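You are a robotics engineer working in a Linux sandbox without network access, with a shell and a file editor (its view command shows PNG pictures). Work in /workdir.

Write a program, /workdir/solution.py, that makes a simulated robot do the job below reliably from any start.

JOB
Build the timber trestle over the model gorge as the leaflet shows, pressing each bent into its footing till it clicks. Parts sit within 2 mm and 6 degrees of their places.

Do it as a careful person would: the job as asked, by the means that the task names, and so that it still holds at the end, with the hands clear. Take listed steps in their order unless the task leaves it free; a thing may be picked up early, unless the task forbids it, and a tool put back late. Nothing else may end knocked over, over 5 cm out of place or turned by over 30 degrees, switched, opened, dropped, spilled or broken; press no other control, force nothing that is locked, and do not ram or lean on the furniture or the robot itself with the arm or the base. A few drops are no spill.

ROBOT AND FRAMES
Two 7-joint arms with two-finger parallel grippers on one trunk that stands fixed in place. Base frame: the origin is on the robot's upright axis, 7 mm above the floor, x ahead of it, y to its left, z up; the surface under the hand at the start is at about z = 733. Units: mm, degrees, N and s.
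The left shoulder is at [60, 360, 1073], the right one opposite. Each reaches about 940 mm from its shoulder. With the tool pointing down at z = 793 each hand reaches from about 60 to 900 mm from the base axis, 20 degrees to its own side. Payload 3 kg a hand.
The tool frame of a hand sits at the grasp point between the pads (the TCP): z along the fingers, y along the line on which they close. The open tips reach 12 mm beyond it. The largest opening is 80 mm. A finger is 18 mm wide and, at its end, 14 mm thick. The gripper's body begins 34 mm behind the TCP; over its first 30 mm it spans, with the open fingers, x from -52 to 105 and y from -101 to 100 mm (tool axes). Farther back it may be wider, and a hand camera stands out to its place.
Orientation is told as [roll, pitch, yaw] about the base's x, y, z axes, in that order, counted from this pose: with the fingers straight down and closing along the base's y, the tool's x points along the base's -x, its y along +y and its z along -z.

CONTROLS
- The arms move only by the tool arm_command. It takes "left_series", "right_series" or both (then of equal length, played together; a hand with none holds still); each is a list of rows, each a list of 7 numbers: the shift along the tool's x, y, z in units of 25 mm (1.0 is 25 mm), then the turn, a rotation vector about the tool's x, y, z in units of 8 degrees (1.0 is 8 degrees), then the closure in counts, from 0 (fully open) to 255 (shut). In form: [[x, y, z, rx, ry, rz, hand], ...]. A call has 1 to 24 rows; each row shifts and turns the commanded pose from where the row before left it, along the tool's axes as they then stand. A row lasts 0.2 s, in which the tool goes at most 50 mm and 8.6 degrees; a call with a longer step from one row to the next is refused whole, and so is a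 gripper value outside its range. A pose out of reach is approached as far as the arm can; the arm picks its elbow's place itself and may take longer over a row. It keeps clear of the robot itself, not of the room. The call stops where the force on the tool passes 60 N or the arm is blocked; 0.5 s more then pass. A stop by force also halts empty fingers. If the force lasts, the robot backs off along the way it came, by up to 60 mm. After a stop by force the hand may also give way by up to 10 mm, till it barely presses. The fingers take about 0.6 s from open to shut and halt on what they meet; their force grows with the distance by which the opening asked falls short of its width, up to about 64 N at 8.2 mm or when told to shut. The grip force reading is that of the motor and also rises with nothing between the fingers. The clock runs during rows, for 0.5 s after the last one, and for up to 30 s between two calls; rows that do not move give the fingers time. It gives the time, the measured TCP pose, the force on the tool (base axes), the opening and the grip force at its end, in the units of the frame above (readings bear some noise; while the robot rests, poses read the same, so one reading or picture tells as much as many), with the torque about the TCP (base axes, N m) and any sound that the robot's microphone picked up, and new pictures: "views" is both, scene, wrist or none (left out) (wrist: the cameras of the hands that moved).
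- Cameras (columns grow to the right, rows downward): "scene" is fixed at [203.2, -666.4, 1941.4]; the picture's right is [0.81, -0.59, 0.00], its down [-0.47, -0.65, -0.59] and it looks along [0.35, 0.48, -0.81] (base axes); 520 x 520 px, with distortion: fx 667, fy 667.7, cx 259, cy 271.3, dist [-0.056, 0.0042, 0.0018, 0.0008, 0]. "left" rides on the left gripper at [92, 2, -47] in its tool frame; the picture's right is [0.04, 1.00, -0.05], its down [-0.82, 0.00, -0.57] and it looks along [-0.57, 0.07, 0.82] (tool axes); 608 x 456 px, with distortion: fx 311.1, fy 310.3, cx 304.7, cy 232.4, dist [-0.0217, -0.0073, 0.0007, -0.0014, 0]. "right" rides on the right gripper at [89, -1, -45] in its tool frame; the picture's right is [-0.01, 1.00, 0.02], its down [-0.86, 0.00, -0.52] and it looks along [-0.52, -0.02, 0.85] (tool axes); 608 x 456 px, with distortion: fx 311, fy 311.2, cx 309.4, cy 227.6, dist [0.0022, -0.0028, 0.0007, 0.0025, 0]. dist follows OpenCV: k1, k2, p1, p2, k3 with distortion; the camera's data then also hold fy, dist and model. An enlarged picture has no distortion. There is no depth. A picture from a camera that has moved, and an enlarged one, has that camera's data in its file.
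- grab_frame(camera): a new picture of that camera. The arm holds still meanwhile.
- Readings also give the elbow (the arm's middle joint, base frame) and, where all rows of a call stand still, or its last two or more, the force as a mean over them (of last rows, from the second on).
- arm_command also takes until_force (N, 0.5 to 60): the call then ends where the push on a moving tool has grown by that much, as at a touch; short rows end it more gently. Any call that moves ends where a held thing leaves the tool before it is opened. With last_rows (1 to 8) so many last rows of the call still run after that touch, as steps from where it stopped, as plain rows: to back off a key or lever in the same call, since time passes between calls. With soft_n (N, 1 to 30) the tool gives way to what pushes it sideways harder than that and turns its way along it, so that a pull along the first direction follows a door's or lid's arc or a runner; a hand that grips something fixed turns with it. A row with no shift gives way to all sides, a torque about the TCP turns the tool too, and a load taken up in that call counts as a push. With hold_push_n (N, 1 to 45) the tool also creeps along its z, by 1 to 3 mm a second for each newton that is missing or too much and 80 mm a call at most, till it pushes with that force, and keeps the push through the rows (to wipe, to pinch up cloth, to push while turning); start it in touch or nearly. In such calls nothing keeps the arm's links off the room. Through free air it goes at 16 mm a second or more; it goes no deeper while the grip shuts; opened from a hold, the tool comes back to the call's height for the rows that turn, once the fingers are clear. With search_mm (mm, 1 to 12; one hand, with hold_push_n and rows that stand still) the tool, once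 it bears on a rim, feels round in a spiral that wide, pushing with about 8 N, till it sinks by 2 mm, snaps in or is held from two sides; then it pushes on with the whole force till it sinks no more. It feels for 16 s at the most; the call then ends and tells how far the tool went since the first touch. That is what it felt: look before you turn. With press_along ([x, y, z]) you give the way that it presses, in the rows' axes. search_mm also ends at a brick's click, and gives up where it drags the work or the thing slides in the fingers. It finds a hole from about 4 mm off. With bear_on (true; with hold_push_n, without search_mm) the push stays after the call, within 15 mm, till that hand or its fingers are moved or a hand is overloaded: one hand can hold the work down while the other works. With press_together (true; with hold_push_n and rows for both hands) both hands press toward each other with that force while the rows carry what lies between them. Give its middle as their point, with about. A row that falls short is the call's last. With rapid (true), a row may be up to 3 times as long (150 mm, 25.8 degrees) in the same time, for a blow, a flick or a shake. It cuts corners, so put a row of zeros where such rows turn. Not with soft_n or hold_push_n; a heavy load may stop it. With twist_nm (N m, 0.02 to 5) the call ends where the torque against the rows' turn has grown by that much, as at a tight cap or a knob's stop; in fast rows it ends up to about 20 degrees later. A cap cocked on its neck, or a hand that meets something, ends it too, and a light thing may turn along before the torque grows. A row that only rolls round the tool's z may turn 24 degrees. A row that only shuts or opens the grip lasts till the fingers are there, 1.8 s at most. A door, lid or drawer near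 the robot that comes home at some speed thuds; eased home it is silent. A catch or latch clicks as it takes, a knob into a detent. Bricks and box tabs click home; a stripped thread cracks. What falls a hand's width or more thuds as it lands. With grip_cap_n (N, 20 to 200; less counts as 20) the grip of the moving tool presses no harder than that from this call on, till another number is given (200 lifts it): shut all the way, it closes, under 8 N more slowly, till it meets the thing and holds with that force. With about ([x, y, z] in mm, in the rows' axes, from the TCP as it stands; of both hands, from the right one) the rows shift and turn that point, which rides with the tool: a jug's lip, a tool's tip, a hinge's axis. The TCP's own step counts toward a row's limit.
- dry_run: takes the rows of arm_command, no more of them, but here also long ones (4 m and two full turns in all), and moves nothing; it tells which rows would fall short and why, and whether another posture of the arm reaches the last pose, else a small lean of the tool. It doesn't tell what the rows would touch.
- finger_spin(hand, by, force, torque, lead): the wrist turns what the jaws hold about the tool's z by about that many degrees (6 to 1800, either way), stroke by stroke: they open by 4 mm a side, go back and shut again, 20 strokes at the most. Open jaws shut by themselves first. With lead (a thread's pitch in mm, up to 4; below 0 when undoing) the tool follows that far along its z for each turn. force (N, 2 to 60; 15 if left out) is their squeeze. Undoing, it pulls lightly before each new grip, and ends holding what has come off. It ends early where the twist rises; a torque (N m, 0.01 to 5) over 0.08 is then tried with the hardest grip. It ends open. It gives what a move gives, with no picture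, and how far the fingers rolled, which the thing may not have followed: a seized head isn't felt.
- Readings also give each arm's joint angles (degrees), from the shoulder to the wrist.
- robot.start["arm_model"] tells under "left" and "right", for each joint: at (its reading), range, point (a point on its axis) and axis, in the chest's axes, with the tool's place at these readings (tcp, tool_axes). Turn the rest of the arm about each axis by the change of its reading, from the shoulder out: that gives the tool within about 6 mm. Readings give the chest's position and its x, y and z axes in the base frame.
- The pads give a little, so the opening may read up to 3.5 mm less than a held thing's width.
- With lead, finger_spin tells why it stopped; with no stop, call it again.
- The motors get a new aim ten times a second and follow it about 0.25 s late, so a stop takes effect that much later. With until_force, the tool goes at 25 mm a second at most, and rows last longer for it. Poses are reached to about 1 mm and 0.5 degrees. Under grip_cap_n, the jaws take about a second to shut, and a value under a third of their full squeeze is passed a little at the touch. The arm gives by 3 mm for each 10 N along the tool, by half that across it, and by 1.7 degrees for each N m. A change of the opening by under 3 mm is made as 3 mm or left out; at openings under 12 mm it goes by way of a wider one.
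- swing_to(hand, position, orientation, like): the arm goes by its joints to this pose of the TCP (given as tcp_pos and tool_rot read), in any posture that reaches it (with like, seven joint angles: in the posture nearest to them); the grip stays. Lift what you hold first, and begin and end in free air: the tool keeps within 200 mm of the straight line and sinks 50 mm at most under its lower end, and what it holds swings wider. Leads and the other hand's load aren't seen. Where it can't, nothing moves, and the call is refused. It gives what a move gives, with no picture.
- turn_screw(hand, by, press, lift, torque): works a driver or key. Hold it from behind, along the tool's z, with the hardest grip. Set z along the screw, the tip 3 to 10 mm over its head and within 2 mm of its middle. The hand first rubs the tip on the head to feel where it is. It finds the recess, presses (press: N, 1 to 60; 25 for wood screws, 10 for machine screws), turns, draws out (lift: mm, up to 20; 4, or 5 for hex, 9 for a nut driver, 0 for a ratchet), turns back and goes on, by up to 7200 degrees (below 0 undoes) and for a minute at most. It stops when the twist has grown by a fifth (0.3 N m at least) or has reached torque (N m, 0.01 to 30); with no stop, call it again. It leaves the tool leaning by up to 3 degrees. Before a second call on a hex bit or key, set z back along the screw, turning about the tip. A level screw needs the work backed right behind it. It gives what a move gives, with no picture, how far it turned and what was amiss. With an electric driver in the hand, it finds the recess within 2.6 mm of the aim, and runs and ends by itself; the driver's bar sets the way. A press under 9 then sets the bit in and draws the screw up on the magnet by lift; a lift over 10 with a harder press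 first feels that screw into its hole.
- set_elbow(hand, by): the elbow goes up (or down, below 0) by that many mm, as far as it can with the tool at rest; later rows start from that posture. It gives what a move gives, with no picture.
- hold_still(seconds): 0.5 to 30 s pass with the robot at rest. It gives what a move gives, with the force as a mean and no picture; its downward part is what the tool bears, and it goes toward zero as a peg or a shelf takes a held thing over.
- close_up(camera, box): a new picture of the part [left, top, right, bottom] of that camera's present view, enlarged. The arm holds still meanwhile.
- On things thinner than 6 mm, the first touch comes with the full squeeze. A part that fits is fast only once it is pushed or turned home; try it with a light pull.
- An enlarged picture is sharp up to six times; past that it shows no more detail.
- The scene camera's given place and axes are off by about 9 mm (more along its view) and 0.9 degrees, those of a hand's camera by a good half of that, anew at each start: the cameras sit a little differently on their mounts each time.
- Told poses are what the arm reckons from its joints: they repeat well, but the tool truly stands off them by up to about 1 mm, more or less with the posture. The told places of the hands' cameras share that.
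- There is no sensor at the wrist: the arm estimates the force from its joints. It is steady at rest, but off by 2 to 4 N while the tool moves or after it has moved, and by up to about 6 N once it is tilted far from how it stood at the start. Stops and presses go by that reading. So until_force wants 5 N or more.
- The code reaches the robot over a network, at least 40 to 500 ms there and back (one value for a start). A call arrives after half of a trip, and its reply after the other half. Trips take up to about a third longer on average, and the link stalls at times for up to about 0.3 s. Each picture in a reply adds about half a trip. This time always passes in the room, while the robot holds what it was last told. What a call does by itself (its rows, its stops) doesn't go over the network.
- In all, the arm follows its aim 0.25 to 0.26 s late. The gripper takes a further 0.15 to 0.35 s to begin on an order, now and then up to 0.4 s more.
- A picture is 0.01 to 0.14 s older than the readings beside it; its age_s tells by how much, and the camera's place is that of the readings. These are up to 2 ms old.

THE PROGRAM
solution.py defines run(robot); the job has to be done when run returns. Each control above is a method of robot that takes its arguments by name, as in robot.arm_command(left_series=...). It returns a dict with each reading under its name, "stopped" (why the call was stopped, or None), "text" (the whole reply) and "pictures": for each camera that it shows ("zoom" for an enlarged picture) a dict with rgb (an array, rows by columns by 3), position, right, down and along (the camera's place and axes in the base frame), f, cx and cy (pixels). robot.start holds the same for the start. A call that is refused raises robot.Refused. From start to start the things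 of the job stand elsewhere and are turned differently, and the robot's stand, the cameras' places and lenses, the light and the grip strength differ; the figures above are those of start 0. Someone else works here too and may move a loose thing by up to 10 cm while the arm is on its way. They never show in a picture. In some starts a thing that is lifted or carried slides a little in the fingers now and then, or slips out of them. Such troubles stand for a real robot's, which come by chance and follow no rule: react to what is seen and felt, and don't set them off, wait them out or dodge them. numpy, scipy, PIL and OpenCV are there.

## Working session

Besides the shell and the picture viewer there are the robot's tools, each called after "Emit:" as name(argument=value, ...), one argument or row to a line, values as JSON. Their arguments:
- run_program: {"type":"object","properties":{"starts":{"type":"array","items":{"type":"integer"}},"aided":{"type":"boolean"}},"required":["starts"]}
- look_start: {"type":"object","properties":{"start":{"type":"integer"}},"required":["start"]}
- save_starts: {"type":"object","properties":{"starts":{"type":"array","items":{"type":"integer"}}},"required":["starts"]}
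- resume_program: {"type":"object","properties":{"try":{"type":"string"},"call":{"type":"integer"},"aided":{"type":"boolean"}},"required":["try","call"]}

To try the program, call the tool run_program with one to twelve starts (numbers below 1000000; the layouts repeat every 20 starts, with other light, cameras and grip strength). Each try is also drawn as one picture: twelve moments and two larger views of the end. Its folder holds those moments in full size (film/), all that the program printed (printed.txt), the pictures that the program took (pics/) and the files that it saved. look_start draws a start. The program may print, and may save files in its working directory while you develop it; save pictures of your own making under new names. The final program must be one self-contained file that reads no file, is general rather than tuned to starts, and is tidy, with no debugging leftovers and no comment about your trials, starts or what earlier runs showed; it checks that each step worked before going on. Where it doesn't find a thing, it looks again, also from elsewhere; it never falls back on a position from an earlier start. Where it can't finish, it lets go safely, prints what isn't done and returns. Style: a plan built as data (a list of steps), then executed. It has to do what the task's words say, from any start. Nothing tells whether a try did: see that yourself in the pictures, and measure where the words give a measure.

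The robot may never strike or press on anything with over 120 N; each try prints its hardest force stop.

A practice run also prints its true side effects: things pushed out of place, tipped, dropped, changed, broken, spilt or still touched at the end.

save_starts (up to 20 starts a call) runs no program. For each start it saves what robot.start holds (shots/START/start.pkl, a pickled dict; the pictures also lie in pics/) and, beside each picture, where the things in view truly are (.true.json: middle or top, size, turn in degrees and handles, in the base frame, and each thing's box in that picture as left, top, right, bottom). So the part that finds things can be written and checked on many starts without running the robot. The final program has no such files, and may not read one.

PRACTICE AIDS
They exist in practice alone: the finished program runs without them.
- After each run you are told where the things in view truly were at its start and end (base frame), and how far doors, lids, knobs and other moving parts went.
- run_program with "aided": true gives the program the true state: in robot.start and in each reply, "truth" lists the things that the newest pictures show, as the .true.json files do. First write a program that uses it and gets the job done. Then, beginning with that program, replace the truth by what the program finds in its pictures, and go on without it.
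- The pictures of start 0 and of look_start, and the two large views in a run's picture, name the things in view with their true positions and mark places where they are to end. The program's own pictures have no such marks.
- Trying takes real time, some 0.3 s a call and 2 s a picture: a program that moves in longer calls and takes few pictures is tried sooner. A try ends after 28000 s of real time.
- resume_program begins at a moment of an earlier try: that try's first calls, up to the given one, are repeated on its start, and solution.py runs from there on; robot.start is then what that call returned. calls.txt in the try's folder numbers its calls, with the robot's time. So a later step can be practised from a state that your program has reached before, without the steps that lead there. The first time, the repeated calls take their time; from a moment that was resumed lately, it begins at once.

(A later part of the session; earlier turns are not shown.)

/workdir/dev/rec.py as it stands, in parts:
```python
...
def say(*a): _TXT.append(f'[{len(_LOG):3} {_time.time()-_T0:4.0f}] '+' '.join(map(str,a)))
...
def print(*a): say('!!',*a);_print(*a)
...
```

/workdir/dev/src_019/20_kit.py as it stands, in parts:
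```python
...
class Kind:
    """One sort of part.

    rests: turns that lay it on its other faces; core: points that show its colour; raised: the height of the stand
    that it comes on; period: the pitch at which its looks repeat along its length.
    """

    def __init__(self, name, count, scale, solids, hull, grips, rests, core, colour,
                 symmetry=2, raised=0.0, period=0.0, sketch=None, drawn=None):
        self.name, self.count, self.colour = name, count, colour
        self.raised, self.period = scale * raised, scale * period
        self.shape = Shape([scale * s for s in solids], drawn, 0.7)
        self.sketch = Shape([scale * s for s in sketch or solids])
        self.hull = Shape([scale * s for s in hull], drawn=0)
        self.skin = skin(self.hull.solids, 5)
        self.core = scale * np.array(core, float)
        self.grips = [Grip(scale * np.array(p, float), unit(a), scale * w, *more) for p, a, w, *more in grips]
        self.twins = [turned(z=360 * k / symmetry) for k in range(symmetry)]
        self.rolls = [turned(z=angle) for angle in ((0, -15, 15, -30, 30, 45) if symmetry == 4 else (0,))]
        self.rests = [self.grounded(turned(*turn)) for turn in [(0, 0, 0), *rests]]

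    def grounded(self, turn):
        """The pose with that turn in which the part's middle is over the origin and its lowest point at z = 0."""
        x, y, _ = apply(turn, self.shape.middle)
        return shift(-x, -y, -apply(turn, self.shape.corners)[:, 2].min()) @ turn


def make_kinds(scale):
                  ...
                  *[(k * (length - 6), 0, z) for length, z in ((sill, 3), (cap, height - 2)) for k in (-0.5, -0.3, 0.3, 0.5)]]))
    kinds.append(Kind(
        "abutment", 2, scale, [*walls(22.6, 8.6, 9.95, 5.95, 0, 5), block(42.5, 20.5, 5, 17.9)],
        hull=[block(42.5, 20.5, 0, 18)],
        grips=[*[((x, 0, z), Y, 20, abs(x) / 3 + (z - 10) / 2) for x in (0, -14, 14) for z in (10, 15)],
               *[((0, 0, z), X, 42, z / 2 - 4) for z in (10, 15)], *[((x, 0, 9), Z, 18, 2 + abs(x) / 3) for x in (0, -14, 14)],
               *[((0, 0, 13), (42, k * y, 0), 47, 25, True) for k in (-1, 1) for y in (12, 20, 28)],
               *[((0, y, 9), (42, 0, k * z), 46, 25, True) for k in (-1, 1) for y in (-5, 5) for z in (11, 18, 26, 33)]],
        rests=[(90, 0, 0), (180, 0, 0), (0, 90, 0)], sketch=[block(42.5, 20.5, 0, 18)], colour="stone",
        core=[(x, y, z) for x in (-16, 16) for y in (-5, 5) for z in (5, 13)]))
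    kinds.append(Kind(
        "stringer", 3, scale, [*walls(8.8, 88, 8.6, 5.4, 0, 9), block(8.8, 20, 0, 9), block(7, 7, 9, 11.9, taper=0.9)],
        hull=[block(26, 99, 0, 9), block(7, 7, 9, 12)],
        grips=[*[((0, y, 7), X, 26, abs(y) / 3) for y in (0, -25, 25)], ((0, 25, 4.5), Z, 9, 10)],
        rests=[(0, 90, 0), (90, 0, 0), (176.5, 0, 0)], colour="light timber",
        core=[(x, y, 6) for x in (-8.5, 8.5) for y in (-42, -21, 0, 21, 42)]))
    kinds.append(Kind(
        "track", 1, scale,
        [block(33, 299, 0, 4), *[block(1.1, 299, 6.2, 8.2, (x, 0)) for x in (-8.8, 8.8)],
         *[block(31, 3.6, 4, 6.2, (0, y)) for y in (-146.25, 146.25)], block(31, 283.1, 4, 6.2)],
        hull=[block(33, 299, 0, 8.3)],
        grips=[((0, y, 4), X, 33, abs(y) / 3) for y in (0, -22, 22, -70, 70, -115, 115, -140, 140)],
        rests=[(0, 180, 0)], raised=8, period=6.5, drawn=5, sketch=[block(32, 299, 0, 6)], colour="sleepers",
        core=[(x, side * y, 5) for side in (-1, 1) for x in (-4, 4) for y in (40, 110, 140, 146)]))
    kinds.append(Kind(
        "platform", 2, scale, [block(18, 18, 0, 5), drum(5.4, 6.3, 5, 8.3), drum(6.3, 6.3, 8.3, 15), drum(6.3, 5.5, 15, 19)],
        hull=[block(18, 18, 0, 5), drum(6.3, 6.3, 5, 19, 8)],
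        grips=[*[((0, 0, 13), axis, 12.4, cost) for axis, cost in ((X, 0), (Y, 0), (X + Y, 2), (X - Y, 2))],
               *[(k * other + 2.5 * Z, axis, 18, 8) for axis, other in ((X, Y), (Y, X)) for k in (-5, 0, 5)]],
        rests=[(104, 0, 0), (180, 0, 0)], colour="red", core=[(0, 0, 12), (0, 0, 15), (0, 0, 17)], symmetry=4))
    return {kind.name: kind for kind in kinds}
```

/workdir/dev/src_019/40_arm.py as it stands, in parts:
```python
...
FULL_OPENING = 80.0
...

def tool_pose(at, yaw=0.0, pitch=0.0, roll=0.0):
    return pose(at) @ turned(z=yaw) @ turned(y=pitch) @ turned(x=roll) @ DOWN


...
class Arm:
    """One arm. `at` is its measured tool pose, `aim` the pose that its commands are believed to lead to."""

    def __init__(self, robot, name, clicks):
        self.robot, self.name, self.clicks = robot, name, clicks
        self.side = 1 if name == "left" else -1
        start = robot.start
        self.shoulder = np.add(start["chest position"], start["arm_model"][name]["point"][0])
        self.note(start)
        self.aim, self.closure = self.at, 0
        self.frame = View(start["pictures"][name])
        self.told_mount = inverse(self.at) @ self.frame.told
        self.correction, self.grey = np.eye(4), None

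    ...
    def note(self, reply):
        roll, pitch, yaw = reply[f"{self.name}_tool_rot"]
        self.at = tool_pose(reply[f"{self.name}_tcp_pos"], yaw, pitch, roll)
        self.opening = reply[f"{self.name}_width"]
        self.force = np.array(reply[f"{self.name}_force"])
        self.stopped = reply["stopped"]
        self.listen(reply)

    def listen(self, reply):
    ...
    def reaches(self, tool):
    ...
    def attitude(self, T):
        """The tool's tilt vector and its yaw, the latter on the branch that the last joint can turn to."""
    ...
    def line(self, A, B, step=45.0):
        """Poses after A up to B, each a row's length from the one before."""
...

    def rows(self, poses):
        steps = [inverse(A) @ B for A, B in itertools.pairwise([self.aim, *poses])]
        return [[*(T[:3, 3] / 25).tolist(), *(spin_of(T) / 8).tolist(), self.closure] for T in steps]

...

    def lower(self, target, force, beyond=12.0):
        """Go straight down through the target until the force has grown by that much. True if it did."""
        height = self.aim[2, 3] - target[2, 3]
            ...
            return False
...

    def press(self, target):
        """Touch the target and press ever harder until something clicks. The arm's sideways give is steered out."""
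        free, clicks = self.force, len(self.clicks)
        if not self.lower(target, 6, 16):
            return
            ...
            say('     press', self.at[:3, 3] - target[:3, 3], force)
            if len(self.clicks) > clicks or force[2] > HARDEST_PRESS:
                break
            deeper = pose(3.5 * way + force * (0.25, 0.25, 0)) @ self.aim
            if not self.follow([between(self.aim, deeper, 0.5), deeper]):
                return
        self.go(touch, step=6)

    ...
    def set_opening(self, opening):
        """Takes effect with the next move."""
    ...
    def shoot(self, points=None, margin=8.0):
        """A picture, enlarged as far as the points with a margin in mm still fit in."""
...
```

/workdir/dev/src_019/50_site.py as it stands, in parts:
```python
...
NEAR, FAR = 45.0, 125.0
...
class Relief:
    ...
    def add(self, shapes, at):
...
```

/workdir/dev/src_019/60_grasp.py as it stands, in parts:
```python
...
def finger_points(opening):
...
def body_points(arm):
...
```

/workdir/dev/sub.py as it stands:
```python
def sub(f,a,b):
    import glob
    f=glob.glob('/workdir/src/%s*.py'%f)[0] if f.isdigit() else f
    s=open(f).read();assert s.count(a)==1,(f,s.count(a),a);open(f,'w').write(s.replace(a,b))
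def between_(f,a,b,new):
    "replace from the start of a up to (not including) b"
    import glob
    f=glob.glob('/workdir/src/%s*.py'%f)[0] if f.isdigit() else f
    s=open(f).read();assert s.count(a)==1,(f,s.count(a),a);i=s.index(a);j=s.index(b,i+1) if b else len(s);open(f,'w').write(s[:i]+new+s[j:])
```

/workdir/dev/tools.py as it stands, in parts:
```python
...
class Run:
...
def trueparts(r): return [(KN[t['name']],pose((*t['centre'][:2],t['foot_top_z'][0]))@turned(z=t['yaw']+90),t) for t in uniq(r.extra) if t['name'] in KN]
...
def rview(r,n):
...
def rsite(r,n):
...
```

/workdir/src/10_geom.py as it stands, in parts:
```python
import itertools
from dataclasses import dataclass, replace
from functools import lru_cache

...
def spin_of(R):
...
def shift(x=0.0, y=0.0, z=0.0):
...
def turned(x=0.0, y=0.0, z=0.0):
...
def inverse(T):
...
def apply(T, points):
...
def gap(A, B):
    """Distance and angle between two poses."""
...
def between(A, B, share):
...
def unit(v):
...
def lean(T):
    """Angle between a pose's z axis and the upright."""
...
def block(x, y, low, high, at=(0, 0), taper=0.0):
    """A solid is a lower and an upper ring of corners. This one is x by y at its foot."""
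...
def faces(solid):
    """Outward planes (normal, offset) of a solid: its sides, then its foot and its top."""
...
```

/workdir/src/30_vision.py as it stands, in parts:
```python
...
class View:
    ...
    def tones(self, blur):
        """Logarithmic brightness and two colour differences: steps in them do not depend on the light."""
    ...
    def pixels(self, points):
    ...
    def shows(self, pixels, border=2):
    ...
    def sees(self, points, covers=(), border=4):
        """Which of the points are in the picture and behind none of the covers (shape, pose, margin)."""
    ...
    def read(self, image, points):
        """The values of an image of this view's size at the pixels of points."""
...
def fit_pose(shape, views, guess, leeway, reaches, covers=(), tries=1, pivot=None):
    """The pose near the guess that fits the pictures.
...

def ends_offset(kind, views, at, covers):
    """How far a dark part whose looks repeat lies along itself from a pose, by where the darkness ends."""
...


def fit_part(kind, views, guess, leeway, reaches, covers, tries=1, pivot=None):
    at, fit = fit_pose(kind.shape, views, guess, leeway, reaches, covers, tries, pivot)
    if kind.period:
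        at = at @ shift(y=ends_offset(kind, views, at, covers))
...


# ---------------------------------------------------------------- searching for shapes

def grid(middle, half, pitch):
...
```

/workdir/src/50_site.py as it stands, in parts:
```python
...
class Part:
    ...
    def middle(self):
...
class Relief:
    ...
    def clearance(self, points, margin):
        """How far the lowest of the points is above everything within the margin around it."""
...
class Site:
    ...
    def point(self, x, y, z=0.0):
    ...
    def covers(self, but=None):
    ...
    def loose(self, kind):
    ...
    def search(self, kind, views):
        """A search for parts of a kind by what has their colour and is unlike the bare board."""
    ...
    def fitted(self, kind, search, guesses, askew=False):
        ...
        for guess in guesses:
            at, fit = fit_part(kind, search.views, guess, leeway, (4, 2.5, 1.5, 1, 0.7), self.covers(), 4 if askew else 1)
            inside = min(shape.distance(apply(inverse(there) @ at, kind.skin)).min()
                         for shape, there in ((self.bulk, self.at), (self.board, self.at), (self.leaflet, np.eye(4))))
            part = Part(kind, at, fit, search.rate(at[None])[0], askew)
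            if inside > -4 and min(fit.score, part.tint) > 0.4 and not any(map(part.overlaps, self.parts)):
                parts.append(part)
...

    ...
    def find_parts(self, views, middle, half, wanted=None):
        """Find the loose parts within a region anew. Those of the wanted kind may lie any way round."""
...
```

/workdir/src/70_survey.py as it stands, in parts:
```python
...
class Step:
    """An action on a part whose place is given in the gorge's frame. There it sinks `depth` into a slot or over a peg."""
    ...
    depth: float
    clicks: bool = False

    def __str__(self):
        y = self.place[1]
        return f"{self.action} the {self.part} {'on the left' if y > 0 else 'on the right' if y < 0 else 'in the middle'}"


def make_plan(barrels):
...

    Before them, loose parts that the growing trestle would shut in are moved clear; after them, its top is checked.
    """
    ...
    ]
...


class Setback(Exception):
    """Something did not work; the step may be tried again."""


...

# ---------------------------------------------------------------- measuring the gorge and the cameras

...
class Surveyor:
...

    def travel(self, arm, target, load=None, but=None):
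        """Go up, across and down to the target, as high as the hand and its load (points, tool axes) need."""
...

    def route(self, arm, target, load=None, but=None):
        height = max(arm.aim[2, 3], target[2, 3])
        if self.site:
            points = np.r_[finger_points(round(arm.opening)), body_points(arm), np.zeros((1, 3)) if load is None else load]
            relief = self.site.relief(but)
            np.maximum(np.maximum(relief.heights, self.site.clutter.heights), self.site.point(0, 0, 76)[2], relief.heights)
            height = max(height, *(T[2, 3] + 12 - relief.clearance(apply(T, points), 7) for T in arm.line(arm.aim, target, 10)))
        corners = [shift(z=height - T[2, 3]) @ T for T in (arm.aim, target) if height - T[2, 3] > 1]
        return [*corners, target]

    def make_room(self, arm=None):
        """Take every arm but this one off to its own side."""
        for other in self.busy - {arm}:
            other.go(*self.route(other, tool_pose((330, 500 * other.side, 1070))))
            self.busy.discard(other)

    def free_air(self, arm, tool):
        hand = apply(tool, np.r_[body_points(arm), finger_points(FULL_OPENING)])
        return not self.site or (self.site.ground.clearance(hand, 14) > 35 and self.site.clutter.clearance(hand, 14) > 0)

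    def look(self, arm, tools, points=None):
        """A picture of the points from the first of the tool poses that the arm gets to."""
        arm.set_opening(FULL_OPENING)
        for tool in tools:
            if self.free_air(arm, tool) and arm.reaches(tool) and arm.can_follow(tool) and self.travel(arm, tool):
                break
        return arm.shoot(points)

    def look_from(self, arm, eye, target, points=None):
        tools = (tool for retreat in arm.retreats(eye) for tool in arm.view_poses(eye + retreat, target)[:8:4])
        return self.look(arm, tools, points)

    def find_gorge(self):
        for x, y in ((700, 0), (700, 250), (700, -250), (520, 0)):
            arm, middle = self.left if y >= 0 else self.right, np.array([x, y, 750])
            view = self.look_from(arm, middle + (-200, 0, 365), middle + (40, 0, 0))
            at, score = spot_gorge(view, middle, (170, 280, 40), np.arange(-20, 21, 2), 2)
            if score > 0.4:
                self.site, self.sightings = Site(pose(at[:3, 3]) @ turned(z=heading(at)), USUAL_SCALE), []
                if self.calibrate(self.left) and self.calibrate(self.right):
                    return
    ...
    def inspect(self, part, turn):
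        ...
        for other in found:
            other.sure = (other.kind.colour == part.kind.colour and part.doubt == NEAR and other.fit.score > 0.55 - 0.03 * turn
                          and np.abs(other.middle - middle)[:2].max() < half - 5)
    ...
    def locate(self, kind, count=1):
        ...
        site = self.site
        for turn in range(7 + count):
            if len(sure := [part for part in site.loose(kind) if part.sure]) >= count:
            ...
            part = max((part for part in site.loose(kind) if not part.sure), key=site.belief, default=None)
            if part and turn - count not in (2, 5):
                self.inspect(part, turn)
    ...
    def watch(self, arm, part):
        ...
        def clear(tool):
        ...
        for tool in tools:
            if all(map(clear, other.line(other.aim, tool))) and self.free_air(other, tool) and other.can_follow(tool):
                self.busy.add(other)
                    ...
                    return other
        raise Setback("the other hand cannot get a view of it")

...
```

View /tmp/m.png

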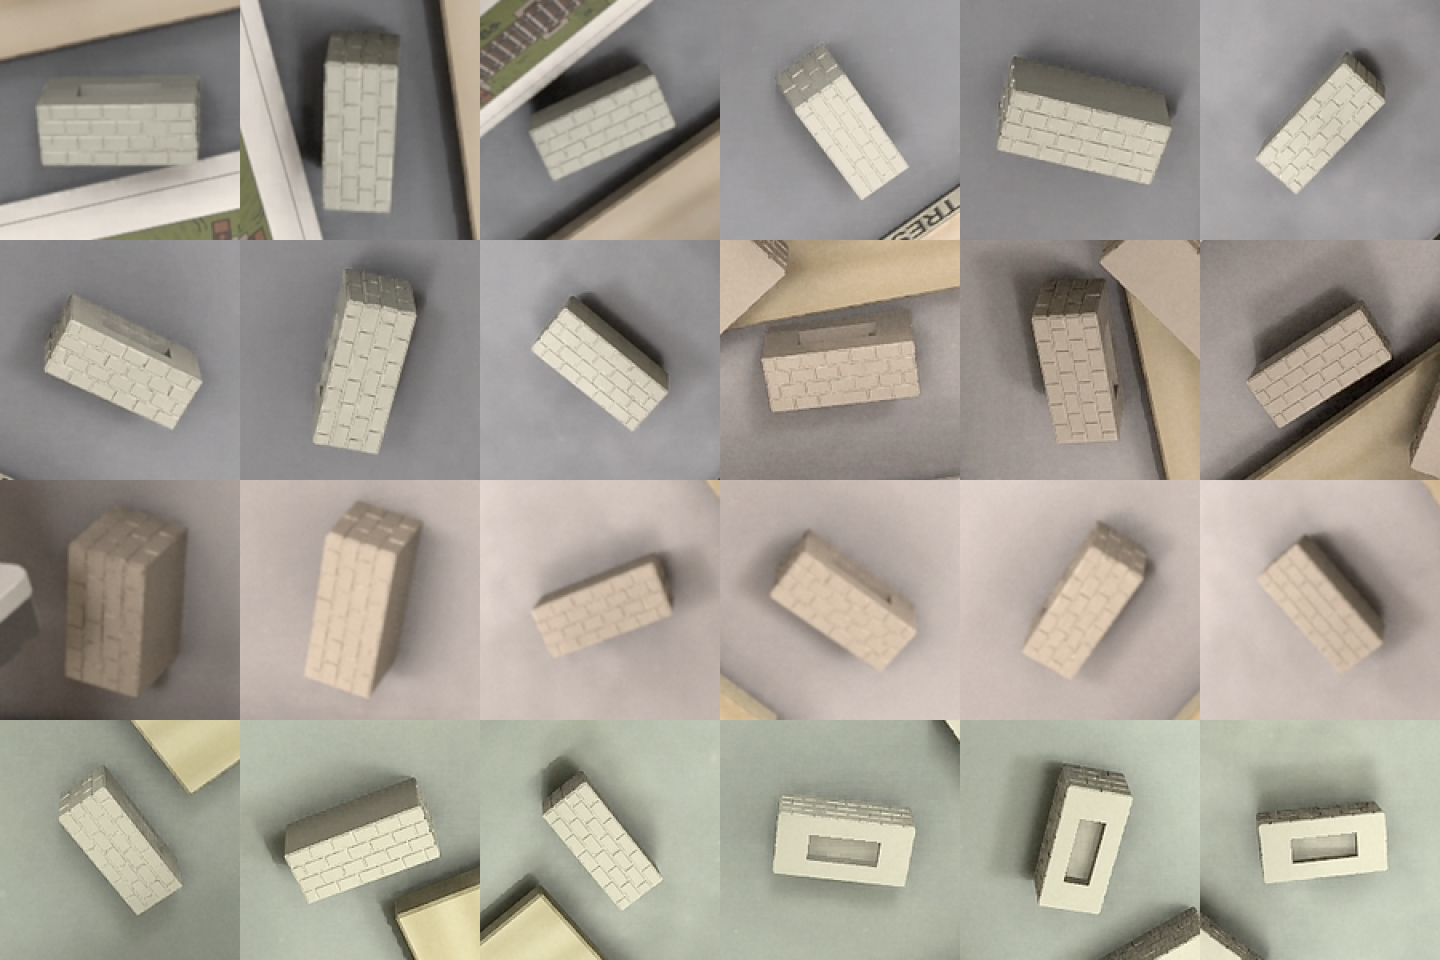

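```bash
cd /workdir && cat > dev/t25.py <<'E'
"abutment orientation"
exec(open('/workdir/dev/tools.py').read())
for d in sorted(glob.glob('/workdir/runs/019_start[348]')):
    r=Run(d)
    for l in open(d+'/log.txt'):
        if 'found' not in l or 'abutm' not in l or '!!' in l: continue
        n=int(l[1:4])
        if n>=len(r.log) or r.log[n-1]['f']<500: continue
        V=[rview(r,k) for k in (n-2,n-1,n)];S=rsite(r,n+1);K=S.kinds['abutment']
        for p in S.loose(K):
            if abs(lean(p.at)-90)>20 or not all(v.shows(v.pixels([p.middle]),60)[0] for v in V): continue
            o=[]
            for z,sg in ((18,1),(0,-1)):
                pts=apply(p.at,S.scale*grid((0,0,z),(16,2,0),.5));t=[]
                for v in V:
                    c=sg*unit(v.at[:3,3]-pts[0])@p.at[:3,2];ok=v.sees(pts,S.covers(p))
                    if c>.08 and ok.mean()>.5:
                        x=v.read(v.tones(.7)[...,0],pts).reshape(9,-1).mean(0);t.append(f'c{c:.2f}:{np.abs(x[3:]-x[:-3]).max():.3f}')
                o.append(' '.join(t))
            print(d[-7:],n,'top',o[0],'| socket',o[1])
E
python dev/t25.py
```

```text
_start3 25 top c0.24:0.034 | socket c0.37:0.223
_start3 89 top  | socket c0.40:0.025 c0.08:0.028
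_start3 137 top c0.22:0.044 | socket c0.33:0.425 c0.12:0.185
_start4 27 top c0.11:0.111 | socket c0.45:0.186 c0.17:0.383
_start4 96 top  | socket c0.33:0.023 c0.20:0.021 c0.13:0.042
_start4 134 top c0.22:0.035 | socket c0.32:0.309 c0.12:0.081
_start8 25 top c0.19:0.102 | socket c0.41:0.031
_start8 93 top c0.49:0.564 c0.10:0.340 | socket c0.25:0.055
_start8 127 top c0.63:0.055 c0.39:0.044 | socket 
_start8 139 top c0.21:0.034 | socket c0.33:0.155 c0.12:0.272
```

```bash
cd /workdir && python - <<'E'
exec(open('/workdir/dev/sub.py').read())
between_('30','def ends_offset','# ---------------------------------------------------------------- searching','''def ends_offset(kind, views, at, covers, reach):
    """How far a dark part whose looks repeat lies along itself from a pose, by where the darkness ends."""
    half, offsets = kind.shape.high[1], np.arange(-2 * reach - 24, 2 * reach + 25) / 2
    step = np.pad(np.sign(np.arange(-12, 13)) / 12, 12)
    contrast = -np.abs(offsets[24:-24]) / 100
    for view, side in itertools.product(views, (-1, 1)):
        z = 0 if side * apply(inverse(at), view.at[:3, 3])[1] > half else kind.sketch.high[2]
        points = apply(at, [(x, side * half + y, z) for y in offsets for x in (-4, 0, 4)])
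        light = np.where(view.sees(points, covers), view.read(view.tones(0.7), points)[:, 0], np.nan)
        contrast += np.nan_to_num(np.correlate(light.reshape(-1, 3).mean(1), side * step)).clip(0)
    return offsets[24 + contrast.argmax()]


def socket_is_opposite(kind, views, at, covers):
    """Whether a block's socket is in the face that should be its top, judged by the better seen of the two faces."""
    looks = [(0, False)]
    for view, (z, side) in itertools.product(views, ((0, -1), (kind.shape.high[2], 1))):
        points = apply(at, grid((0, 0, z), (15, 2, 0), 0.5))
        if view.sees(points, covers).all():
            light = view.read(view.tones(0.7), points)[:, 0].reshape(9, -1).mean(0)
            hollow = np.abs(light[3:] - light[:-3]).max() > 0.09
            looks.append((side * unit(view.at[:3, 3] - points[0]) @ at[:3, 2], hollow == (side > 0)))
    return max(looks)[1]


def fit_part(kind, views, guess, leeway, reaches, covers, tries=1, pivot=None, lengthwise=20):
    at, fit = fit_pose(kind.shape, views, guess, leeway, reaches, covers, tries, pivot)
    if kind.period:
        at = at @ shift(y=ends_offset(kind, views, at, covers, lengthwise))
        at, fit = fit_pose(kind.shape, views, at, leeway, reaches[1:], covers, pivot=pivot)
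    return at, fit


''')
sub('50','''            at, fit = fit_part(kind, search.views, guess, leeway, (4, 2.5, 1.5, 1, 0.7), self.covers(), 4 if askew else 1)
''','''            at, fit = fit_part(kind, search.views, guess, leeway, (4, 2.5, 1.5, 1, 0.7), self.covers(),
                               tries=4 if askew else 1, lengthwise=50)
            if kind.socket and abs(lean(at) - 90) < 35 and socket_is_opposite(kind, search.views, at, self.covers()):
                at = at @ shift(z=kind.shape.high[2]) @ turned(x=180)
''')
sub('20','''    that it comes on; period: the pitch at which its looks repeat along its length.
''','''    that it comes on; repeats: its looks repeat along its length; socket: only that tells its underside from its top.
''')
sub('20','symmetry=2, raised=0.0, period=0.0, sketch=None, drawn=None):','symmetry=2, raised=0.0, repeats=False, socket=False, sketch=None, drawn=None):')
sub('20','self.raised, self.period = scale * raised, scale * period','self.raised, self.repeats, self.socket = scale * raised, repeats, socket')
sub('20','period=6.5','repeats=True')
sub('20','''sketch=[block(42.5, 20.5, 0, 18)], colour="stone",''','''socket=True, sketch=[block(42.5, 20.5, 0, 18)], colour="stone",''')
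sub('30','if kind.period:','if kind.repeats:')
E
grep -n "period" src/*.py; cat > dev/b2.py <<'E'
"offline benchmark of the recorded close inspections: b2 [kindname] rundirs"
import os;os.environ['OMP_NUM_THREADS']=os.environ['OPENBLAS_NUM_THREADS']='1'
exec(open('/workdir/dev/tools.py').read());exec(open('/workdir/dev/data.py').read())
import time,multiprocessing;cv2.setNumThreads(1)
def job(d):
    r=Run(d);o=[];last=0
    for l in open(d+'/log.txt'):
        if '   found' not in l: continue
        n=int(l[1:4])
        if n<=18 or abs(r.log[n-1]['f']-r.log[n-2]['f'])<1 and abs(r.log[n-4]['f']-r.log[n-5]['f'])<1 and n>21: continue
        V=[rview(r,k) for k in (n-2,n-1,n)];S=rsite(r,n);r.extra=[t for k in (n-2,n-1,n) for t in r.log[k-1]['truth']];TP=trueparts(r)
        P=[p for p in S.parts if not p.built]
        if not P: continue
        p=min(P,key=lambda p:sum(np.linalg.norm(np.cross(unit(p.middle-v.at[:3,3]),(v.at@turned(x=6))[:3,2])) for v in V[:2]))
        if sys.argv[1] not in p.kind.name: continue
        half=p.kind.shape.radius+(FAR if V[0].f<400 and p.kind.name!='track' else NEAR);t0=time.time()
        F=S.find_parts(V,p.middle,(half,half),p.kind);D=lambda q,t:np.linalg.norm(q.middle-t['centre'])
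        e=lambda q:min([D(q,t) for m,T,t in TP if m==q.kind.name and abs(lean(q.at)-t['tilt'])<15]+[999])
        miss=[(m,t['centre']) for m,T,t in TP if m==p.kind.name and np.abs(p.middle-t['centre']).max()<half-p.kind.shape.radius and min([D(q,t) for q in S.parts if q.kind is p.kind]+[999])>3.5]
        o.append(f'{n}{p.kind.name[:2]}({time.time()-t0:.0f}s)'+''.join(f' {q.fit.score:.2f}/{q.tint:.2f}' for q in F if q.kind is p.kind and e(q)<=3.5 and (q.fit.score<.65 or q.tint<.7))+''.join(f' FALSE {q.kind.name}{q.middle.round()}L{lean(q.at):.0f} e{e(q):.0f} {q.fit.score:.2f}/{q.tint:.2f}' for q in F if e(q)>3.5)+(f' MISSED{miss}' if miss else ''))
        if len(o)>22: break
    return d[-11:]+' '+'; '.join(o)
if __name__=='__main__':
    with multiprocessing.Pool(2) as P:
        for l in P.imap(job,sys.argv[2:]): print(l,flush=True)
E
(python dev/b2.py "" runs/01[89]_start* > /tmp/b2.txt 2>&1 &) ; echo started
```

```text
started
```

```bash
cd /workdir && python - <<'E'
exec(open('/workdir/dev/sub.py').read())
# ---- arm
between_('70','class Setback(Exception):','# ---------------------------------------------------------------- measuring','')
sub('40','''

def tool_pose(''','''PARK, PARK_POSTURE = (330, 500, 1070), [-27, -35, 0, 150, 0, 65, -27]


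class Setback(Exception):
    """Something did not work; the step may be tried again."""


class Failure(Exception):
    """The job cannot be finished."""


def tool_pose(''')
sub('40','''    """One arm. `at` is its measured tool pose, `aim` the pose that its commands are believed to lead to."""''','''    """One arm. at: its measured tool pose; aim: the commanded one; wound: how far its upper arm is twisted."""''')
sub('40','''        self.stopped = reply["stopped"]
''','''        self.wound = abs(reply[f"{self.name}_joint angles"][2])
''')
sub('40','''        self.note(start)
''','''        self.park = tool_pose(np.multiply(PARK, (1, self.side, 1)))
        self.note(start)
''')
between_('40','    def rows(self, poses):','    def lower(','''    def path(self, *targets, step=45.0):
        return [T for A, B in itertools.pairwise([self.aim, *targets]) for T in self.line(A, B, step)]

    def series(self, poses):
        steps = [inverse(A) @ B for A, B in itertools.pairwise([self.aim, *poses])]
        return {f"{self.name}_series": [[*(T[:3, 3] / 25).tolist(), *(spin_of(T) / 8).tolist(), self.closure] for T in steps]}

    def can_follow(self, *targets):
        """Asks the robot whether the arm gets through these poses."""
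        lines = [self.line(A, B) for A, B in itertools.pairwise([self.aim, *targets])]
        stride = sum(map(len, lines)) // (24 - len(lines)) + 1
        try:
            reply = self.robot.dry_run(**self.series([T for line in lines for T in line[::-stride][::-1]]))
        except self.robot.Refused:
            return False
        self.listen(reply)
        return "fall short" not in reply["text"]

    # Moving

    def follow(self, poses, **options):
        """Go through the poses, a row each. False if it was to go until a touch, and that ended it."""
        for first in range(0, len(poses), 24):
            some = poses[first:first + 24]
            reply = self.robot.arm_command(**self.series(some), **options)
            self.note(reply)
            rested = len(some) > 3 and some[-4] is some[-1]
            behind = np.any(np.greater(gap(self.at, some[-1]), (2.5, 1.2) if rested else (20, 6)))
            cut_short = reply["stopped"] or "out of reach" in reply["text"]
            self.aim = self.at if cut_short or behind else some[-1]
            if reply["stopped"] and "until_force" in options:
                return False
            if cut_short:
                raise Setback(reply["stopped"] or f"the {self.name} arm fell short")
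        return True

    def go(self, *targets, step=45.0, rest=0, **options):
        """Go through the targets; with rows of rest, ease into the last one."""
        poses = [self.aim, *self.path(*targets, step=step)]
        if rest:
            poses[-1:] = [*(between(*poses[-2:], share) for share in (0.55, 0.85)), *poses[-1:] * (rest + 1)]
        return self.follow(poses[1:], **options)

    def unwind(self):
        """Go to the parking place by the joints, into the posture with the elbow on top."""
        self.note(self.robot.swing_to(hand=self.name, position=self.park[:3, 3].tolist(), orientation=[0, 0, 0],
                                      like=PARK_POSTURE))
        self.aim = self.at

    def settle(self, target):
        """Come down to the target, and allow for the lag that the joints' friction leaves."""
        above = shift(z=4) @ target
        for _ in range(3):
            self.follow([*self.line(self.aim, above, 8), above, *self.line(above, target, 1.1), target])
            distance, angle = gap(self.at, target)
            say('     settle', self.at[:3, 3] - target[:3, 3], round(angle, 2))
            self.aim = between(target, self.at, 1.0 if distance > 1 else 0.5)
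            if distance < 0.8 and angle < 0.6:
                return

''')
sub('40','''        free, clicks = self.force, len(self.clicks)
''','''        free = self.force
''')
sub('40','if len(self.clicks) > clicks or force','if self.clicks or force')
sub('40','''            if not self.follow([between(self.aim, deeper, 0.5), deeper]):
                return
''','''            self.follow([between(self.aim, deeper, 0.5), deeper])
''')
sub('10','import itertools\n','import itertools\nfrom contextlib import suppress\n')
# ---- plan
between_('70','    clicks: bool = False\n','\n    def __str__','')
between_('70','    Before them, loose parts','# ---------------------------------------------------------------- measuring','''    Before them, loose parts that the growing trestle would shut in are moved clear. Each bent is pressed home and
    each other part is checked, as are in the end those that the last one was fitted beside.
    """
    fits = [
        Step("fit", "tall bent", (0, 0, 12), 4.5),
        *[Step("fit", "medium bent", (0, y, 26), 4.5) for y in (-50, 50)],
        *[Step("fit", "short bent", (0, y, 46), 4.5) for y in (-100, 100)],
        *[Step("fit", "abutment", (0, y, 66), 4.5) for y in (139, -139)],
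        *[Step("fit", "stringer", (0, y, 84), 3.5) for y in (100, 0, -100)],
        Step("fit", "track", (0, 0, 93), 3.0),
        *[Step("fit", "platform", (x, y, 84), 3.5) for x, y in barrels],
    ]
    last = {step.part: step for step in fits}
    return [*[replace(last[part], action="clear") for part in ("track", "abutment", "stringer", "platform")],
            *[step for fit in fits for step in (fit, replace(fit, action="press" if "bent" in fit.part else "check"))],
            *[replace(fit, action="check") for fit in fits[-3:-1]]]


''')
between_('70','    def travel(','    def look_from','''    def route(self, arm, target, load=None, but=None):
        """The corners of a way up, across and down that clears everything, also with a load (points, tool axes).

        It goes across as high as its higher end if the arm can do that. None if the arm has no way.
        """
        needed = min(arm.aim[2, 3], target[2, 3])
        if self.site:
            points = np.r_[finger_points(round(arm.opening)), body_points(arm), np.zeros((1, 3)) if load is None else load]
            relief = self.site.relief(but)
            np.maximum(np.maximum(relief.heights, self.site.clutter.heights), self.site.point(0, 0, 76)[2], relief.heights)
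            needed = max(needed, *(T[2, 3] + 12 - relief.clearance(apply(T, points), 7) for T in arm.line(arm.aim, target, 10)))
        for height in (max(needed, arm.aim[2, 3], target[2, 3]), needed + 40, needed):
            corners = [*(shift(z=height - T[2, 3]) @ T for T in (arm.aim, target) if height - T[2, 3] > 1), target]
            if arm.can_follow(*corners):
                return corners
            say('     no route', arm.name, round(height), target[:3, 3].round(), round(arm.wound))
        return None

    def travel(self, arm, target, load=None, but=None):
        self.make_room(arm, empty=load is None)
        if not (corners := self.route(arm, target, load, but)):
            raise Setback(f"the {arm.name} arm has no way there")
        self.busy.add(arm)
        arm.go(*corners, step=45 if load is None else 25, rest=3)

    def park(self, arm):
        """Take an arm off to its own side, and undo the twist that it gathers as it works."""
        if corners := self.route(arm, arm.park):
            arm.go(*corners)
        else:
            with suppress(Setback):
                arm.go(shift(z=max(PARK[2] - arm.aim[2, 3], 0)) @ arm.aim)
        if not corners or arm.wound > 15:
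            arm.unwind()
        self.busy.discard(arm)

    def make_room(self, arm, empty=True):
        """Park the other arm; and this one for a moment, if it is empty and much twisted."""
        for other in self.busy - {arm}:
            self.park(other)
        if empty and arm.wound > 45:
            self.park(arm)

    def free_air(self, arm, tool):
        hand = apply(tool, np.r_[body_points(arm), finger_points(FULL_OPENING)])
        return not self.site or (self.site.ground.clearance(hand, 14) > 35 and self.site.clutter.clearance(hand, 14) > 0)

    def look(self, arm, tools, points=None):
        """A picture of the points from the first of the tool poses that the arm gets to."""
        self.make_room(arm)
        arm.set_opening(FULL_OPENING)
        for tool in tools:
            if self.free_air(arm, tool) and arm.reaches(tool):
                with suppress(Setback):
                    self.travel(arm, tool)
                    break
        return arm.shoot(points)

''')
between_('70','''            if all(map(clear, other.line''','        raise Setback("the other hand','''            corners = self.free_air(other, tool) and clear(tool) and self.route(other, tool)
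            if corners and all(map(clear, other.path(*corners))):
                self.busy.add(other)
                other.set_opening(FULL_OPENING)
                say('   watcher', apply(inverse(self.site.at), (tool @ other.mount)[:3, 3]), other.attitude(tool))
                other.go(*corners, rest=4)
                return other
''')
sub('70','for turn in range(7 + count):','for turn in range(10 + count):')
sub('70','not in (2, 5):','not in (2, 6):')
sub('70','other.fit.score > 0.55 - 0.03 * turn','other.fit.score > 0.55 - 0.02 * turn')
E
cat /tmp/b2.txt
```

```text
/018_start0 21tr(3s); 25st(2s); 28st(3s); 31ta(4s); 41me(3s); 65sh(2s); 77ab(4s); 89ab(4s); 130tr(2s); 136tr(2s); 155pl(2s); 167pl(2s)
```

```bash
cd /workdir; wc -l src/*.py dev/rec.py; cat /tmp/b2.txt | tail -40
```

```text
   175 src/10_geom.py
   175 src/20_kit.py
   393 src/30_vision.py
   235 src/40_arm.py
   250 src/50_site.py
   173 src/60_grasp.py
   338 src/70_survey.py
   308 src/80_build.py
    54 dev/rec.py
  2101 total
/018_start0 21tr(3s); 25st(2s); 28st(3s); 31ta(4s); 41me(3s); 65sh(2s); 77ab(4s); 89ab(4s); 130tr(2s); 136tr(2s); 155pl(2s); 167pl(2s)
/018_start2 21tr(8s) FALSE track[581.  -9. 766.]L0 e5 0.73/0.87 MISSED[('track', [581.0, -6.0, 769.0])]; 27tr(6s); 36tr(6s); 45tr(5s); 52st(4s); 55pl(4s); 58pl(3s); 61ta(22s) 0.64/0.91; 71me(4s); 95sh(2s); 105ab(4s); 117ab(4s); 158tr(3s); 174pl(3s); 208pl(2s); 220pl(2s)
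/018_start5 21tr(3s); 25st(2s); 28st(3s); 31pl(3s); 34pl(3s); 37ta(5s); 47me(3s); 78ab(4s); 90ab(4s); 129tr(3s); 145pl(3s); 157pl(2s)
```

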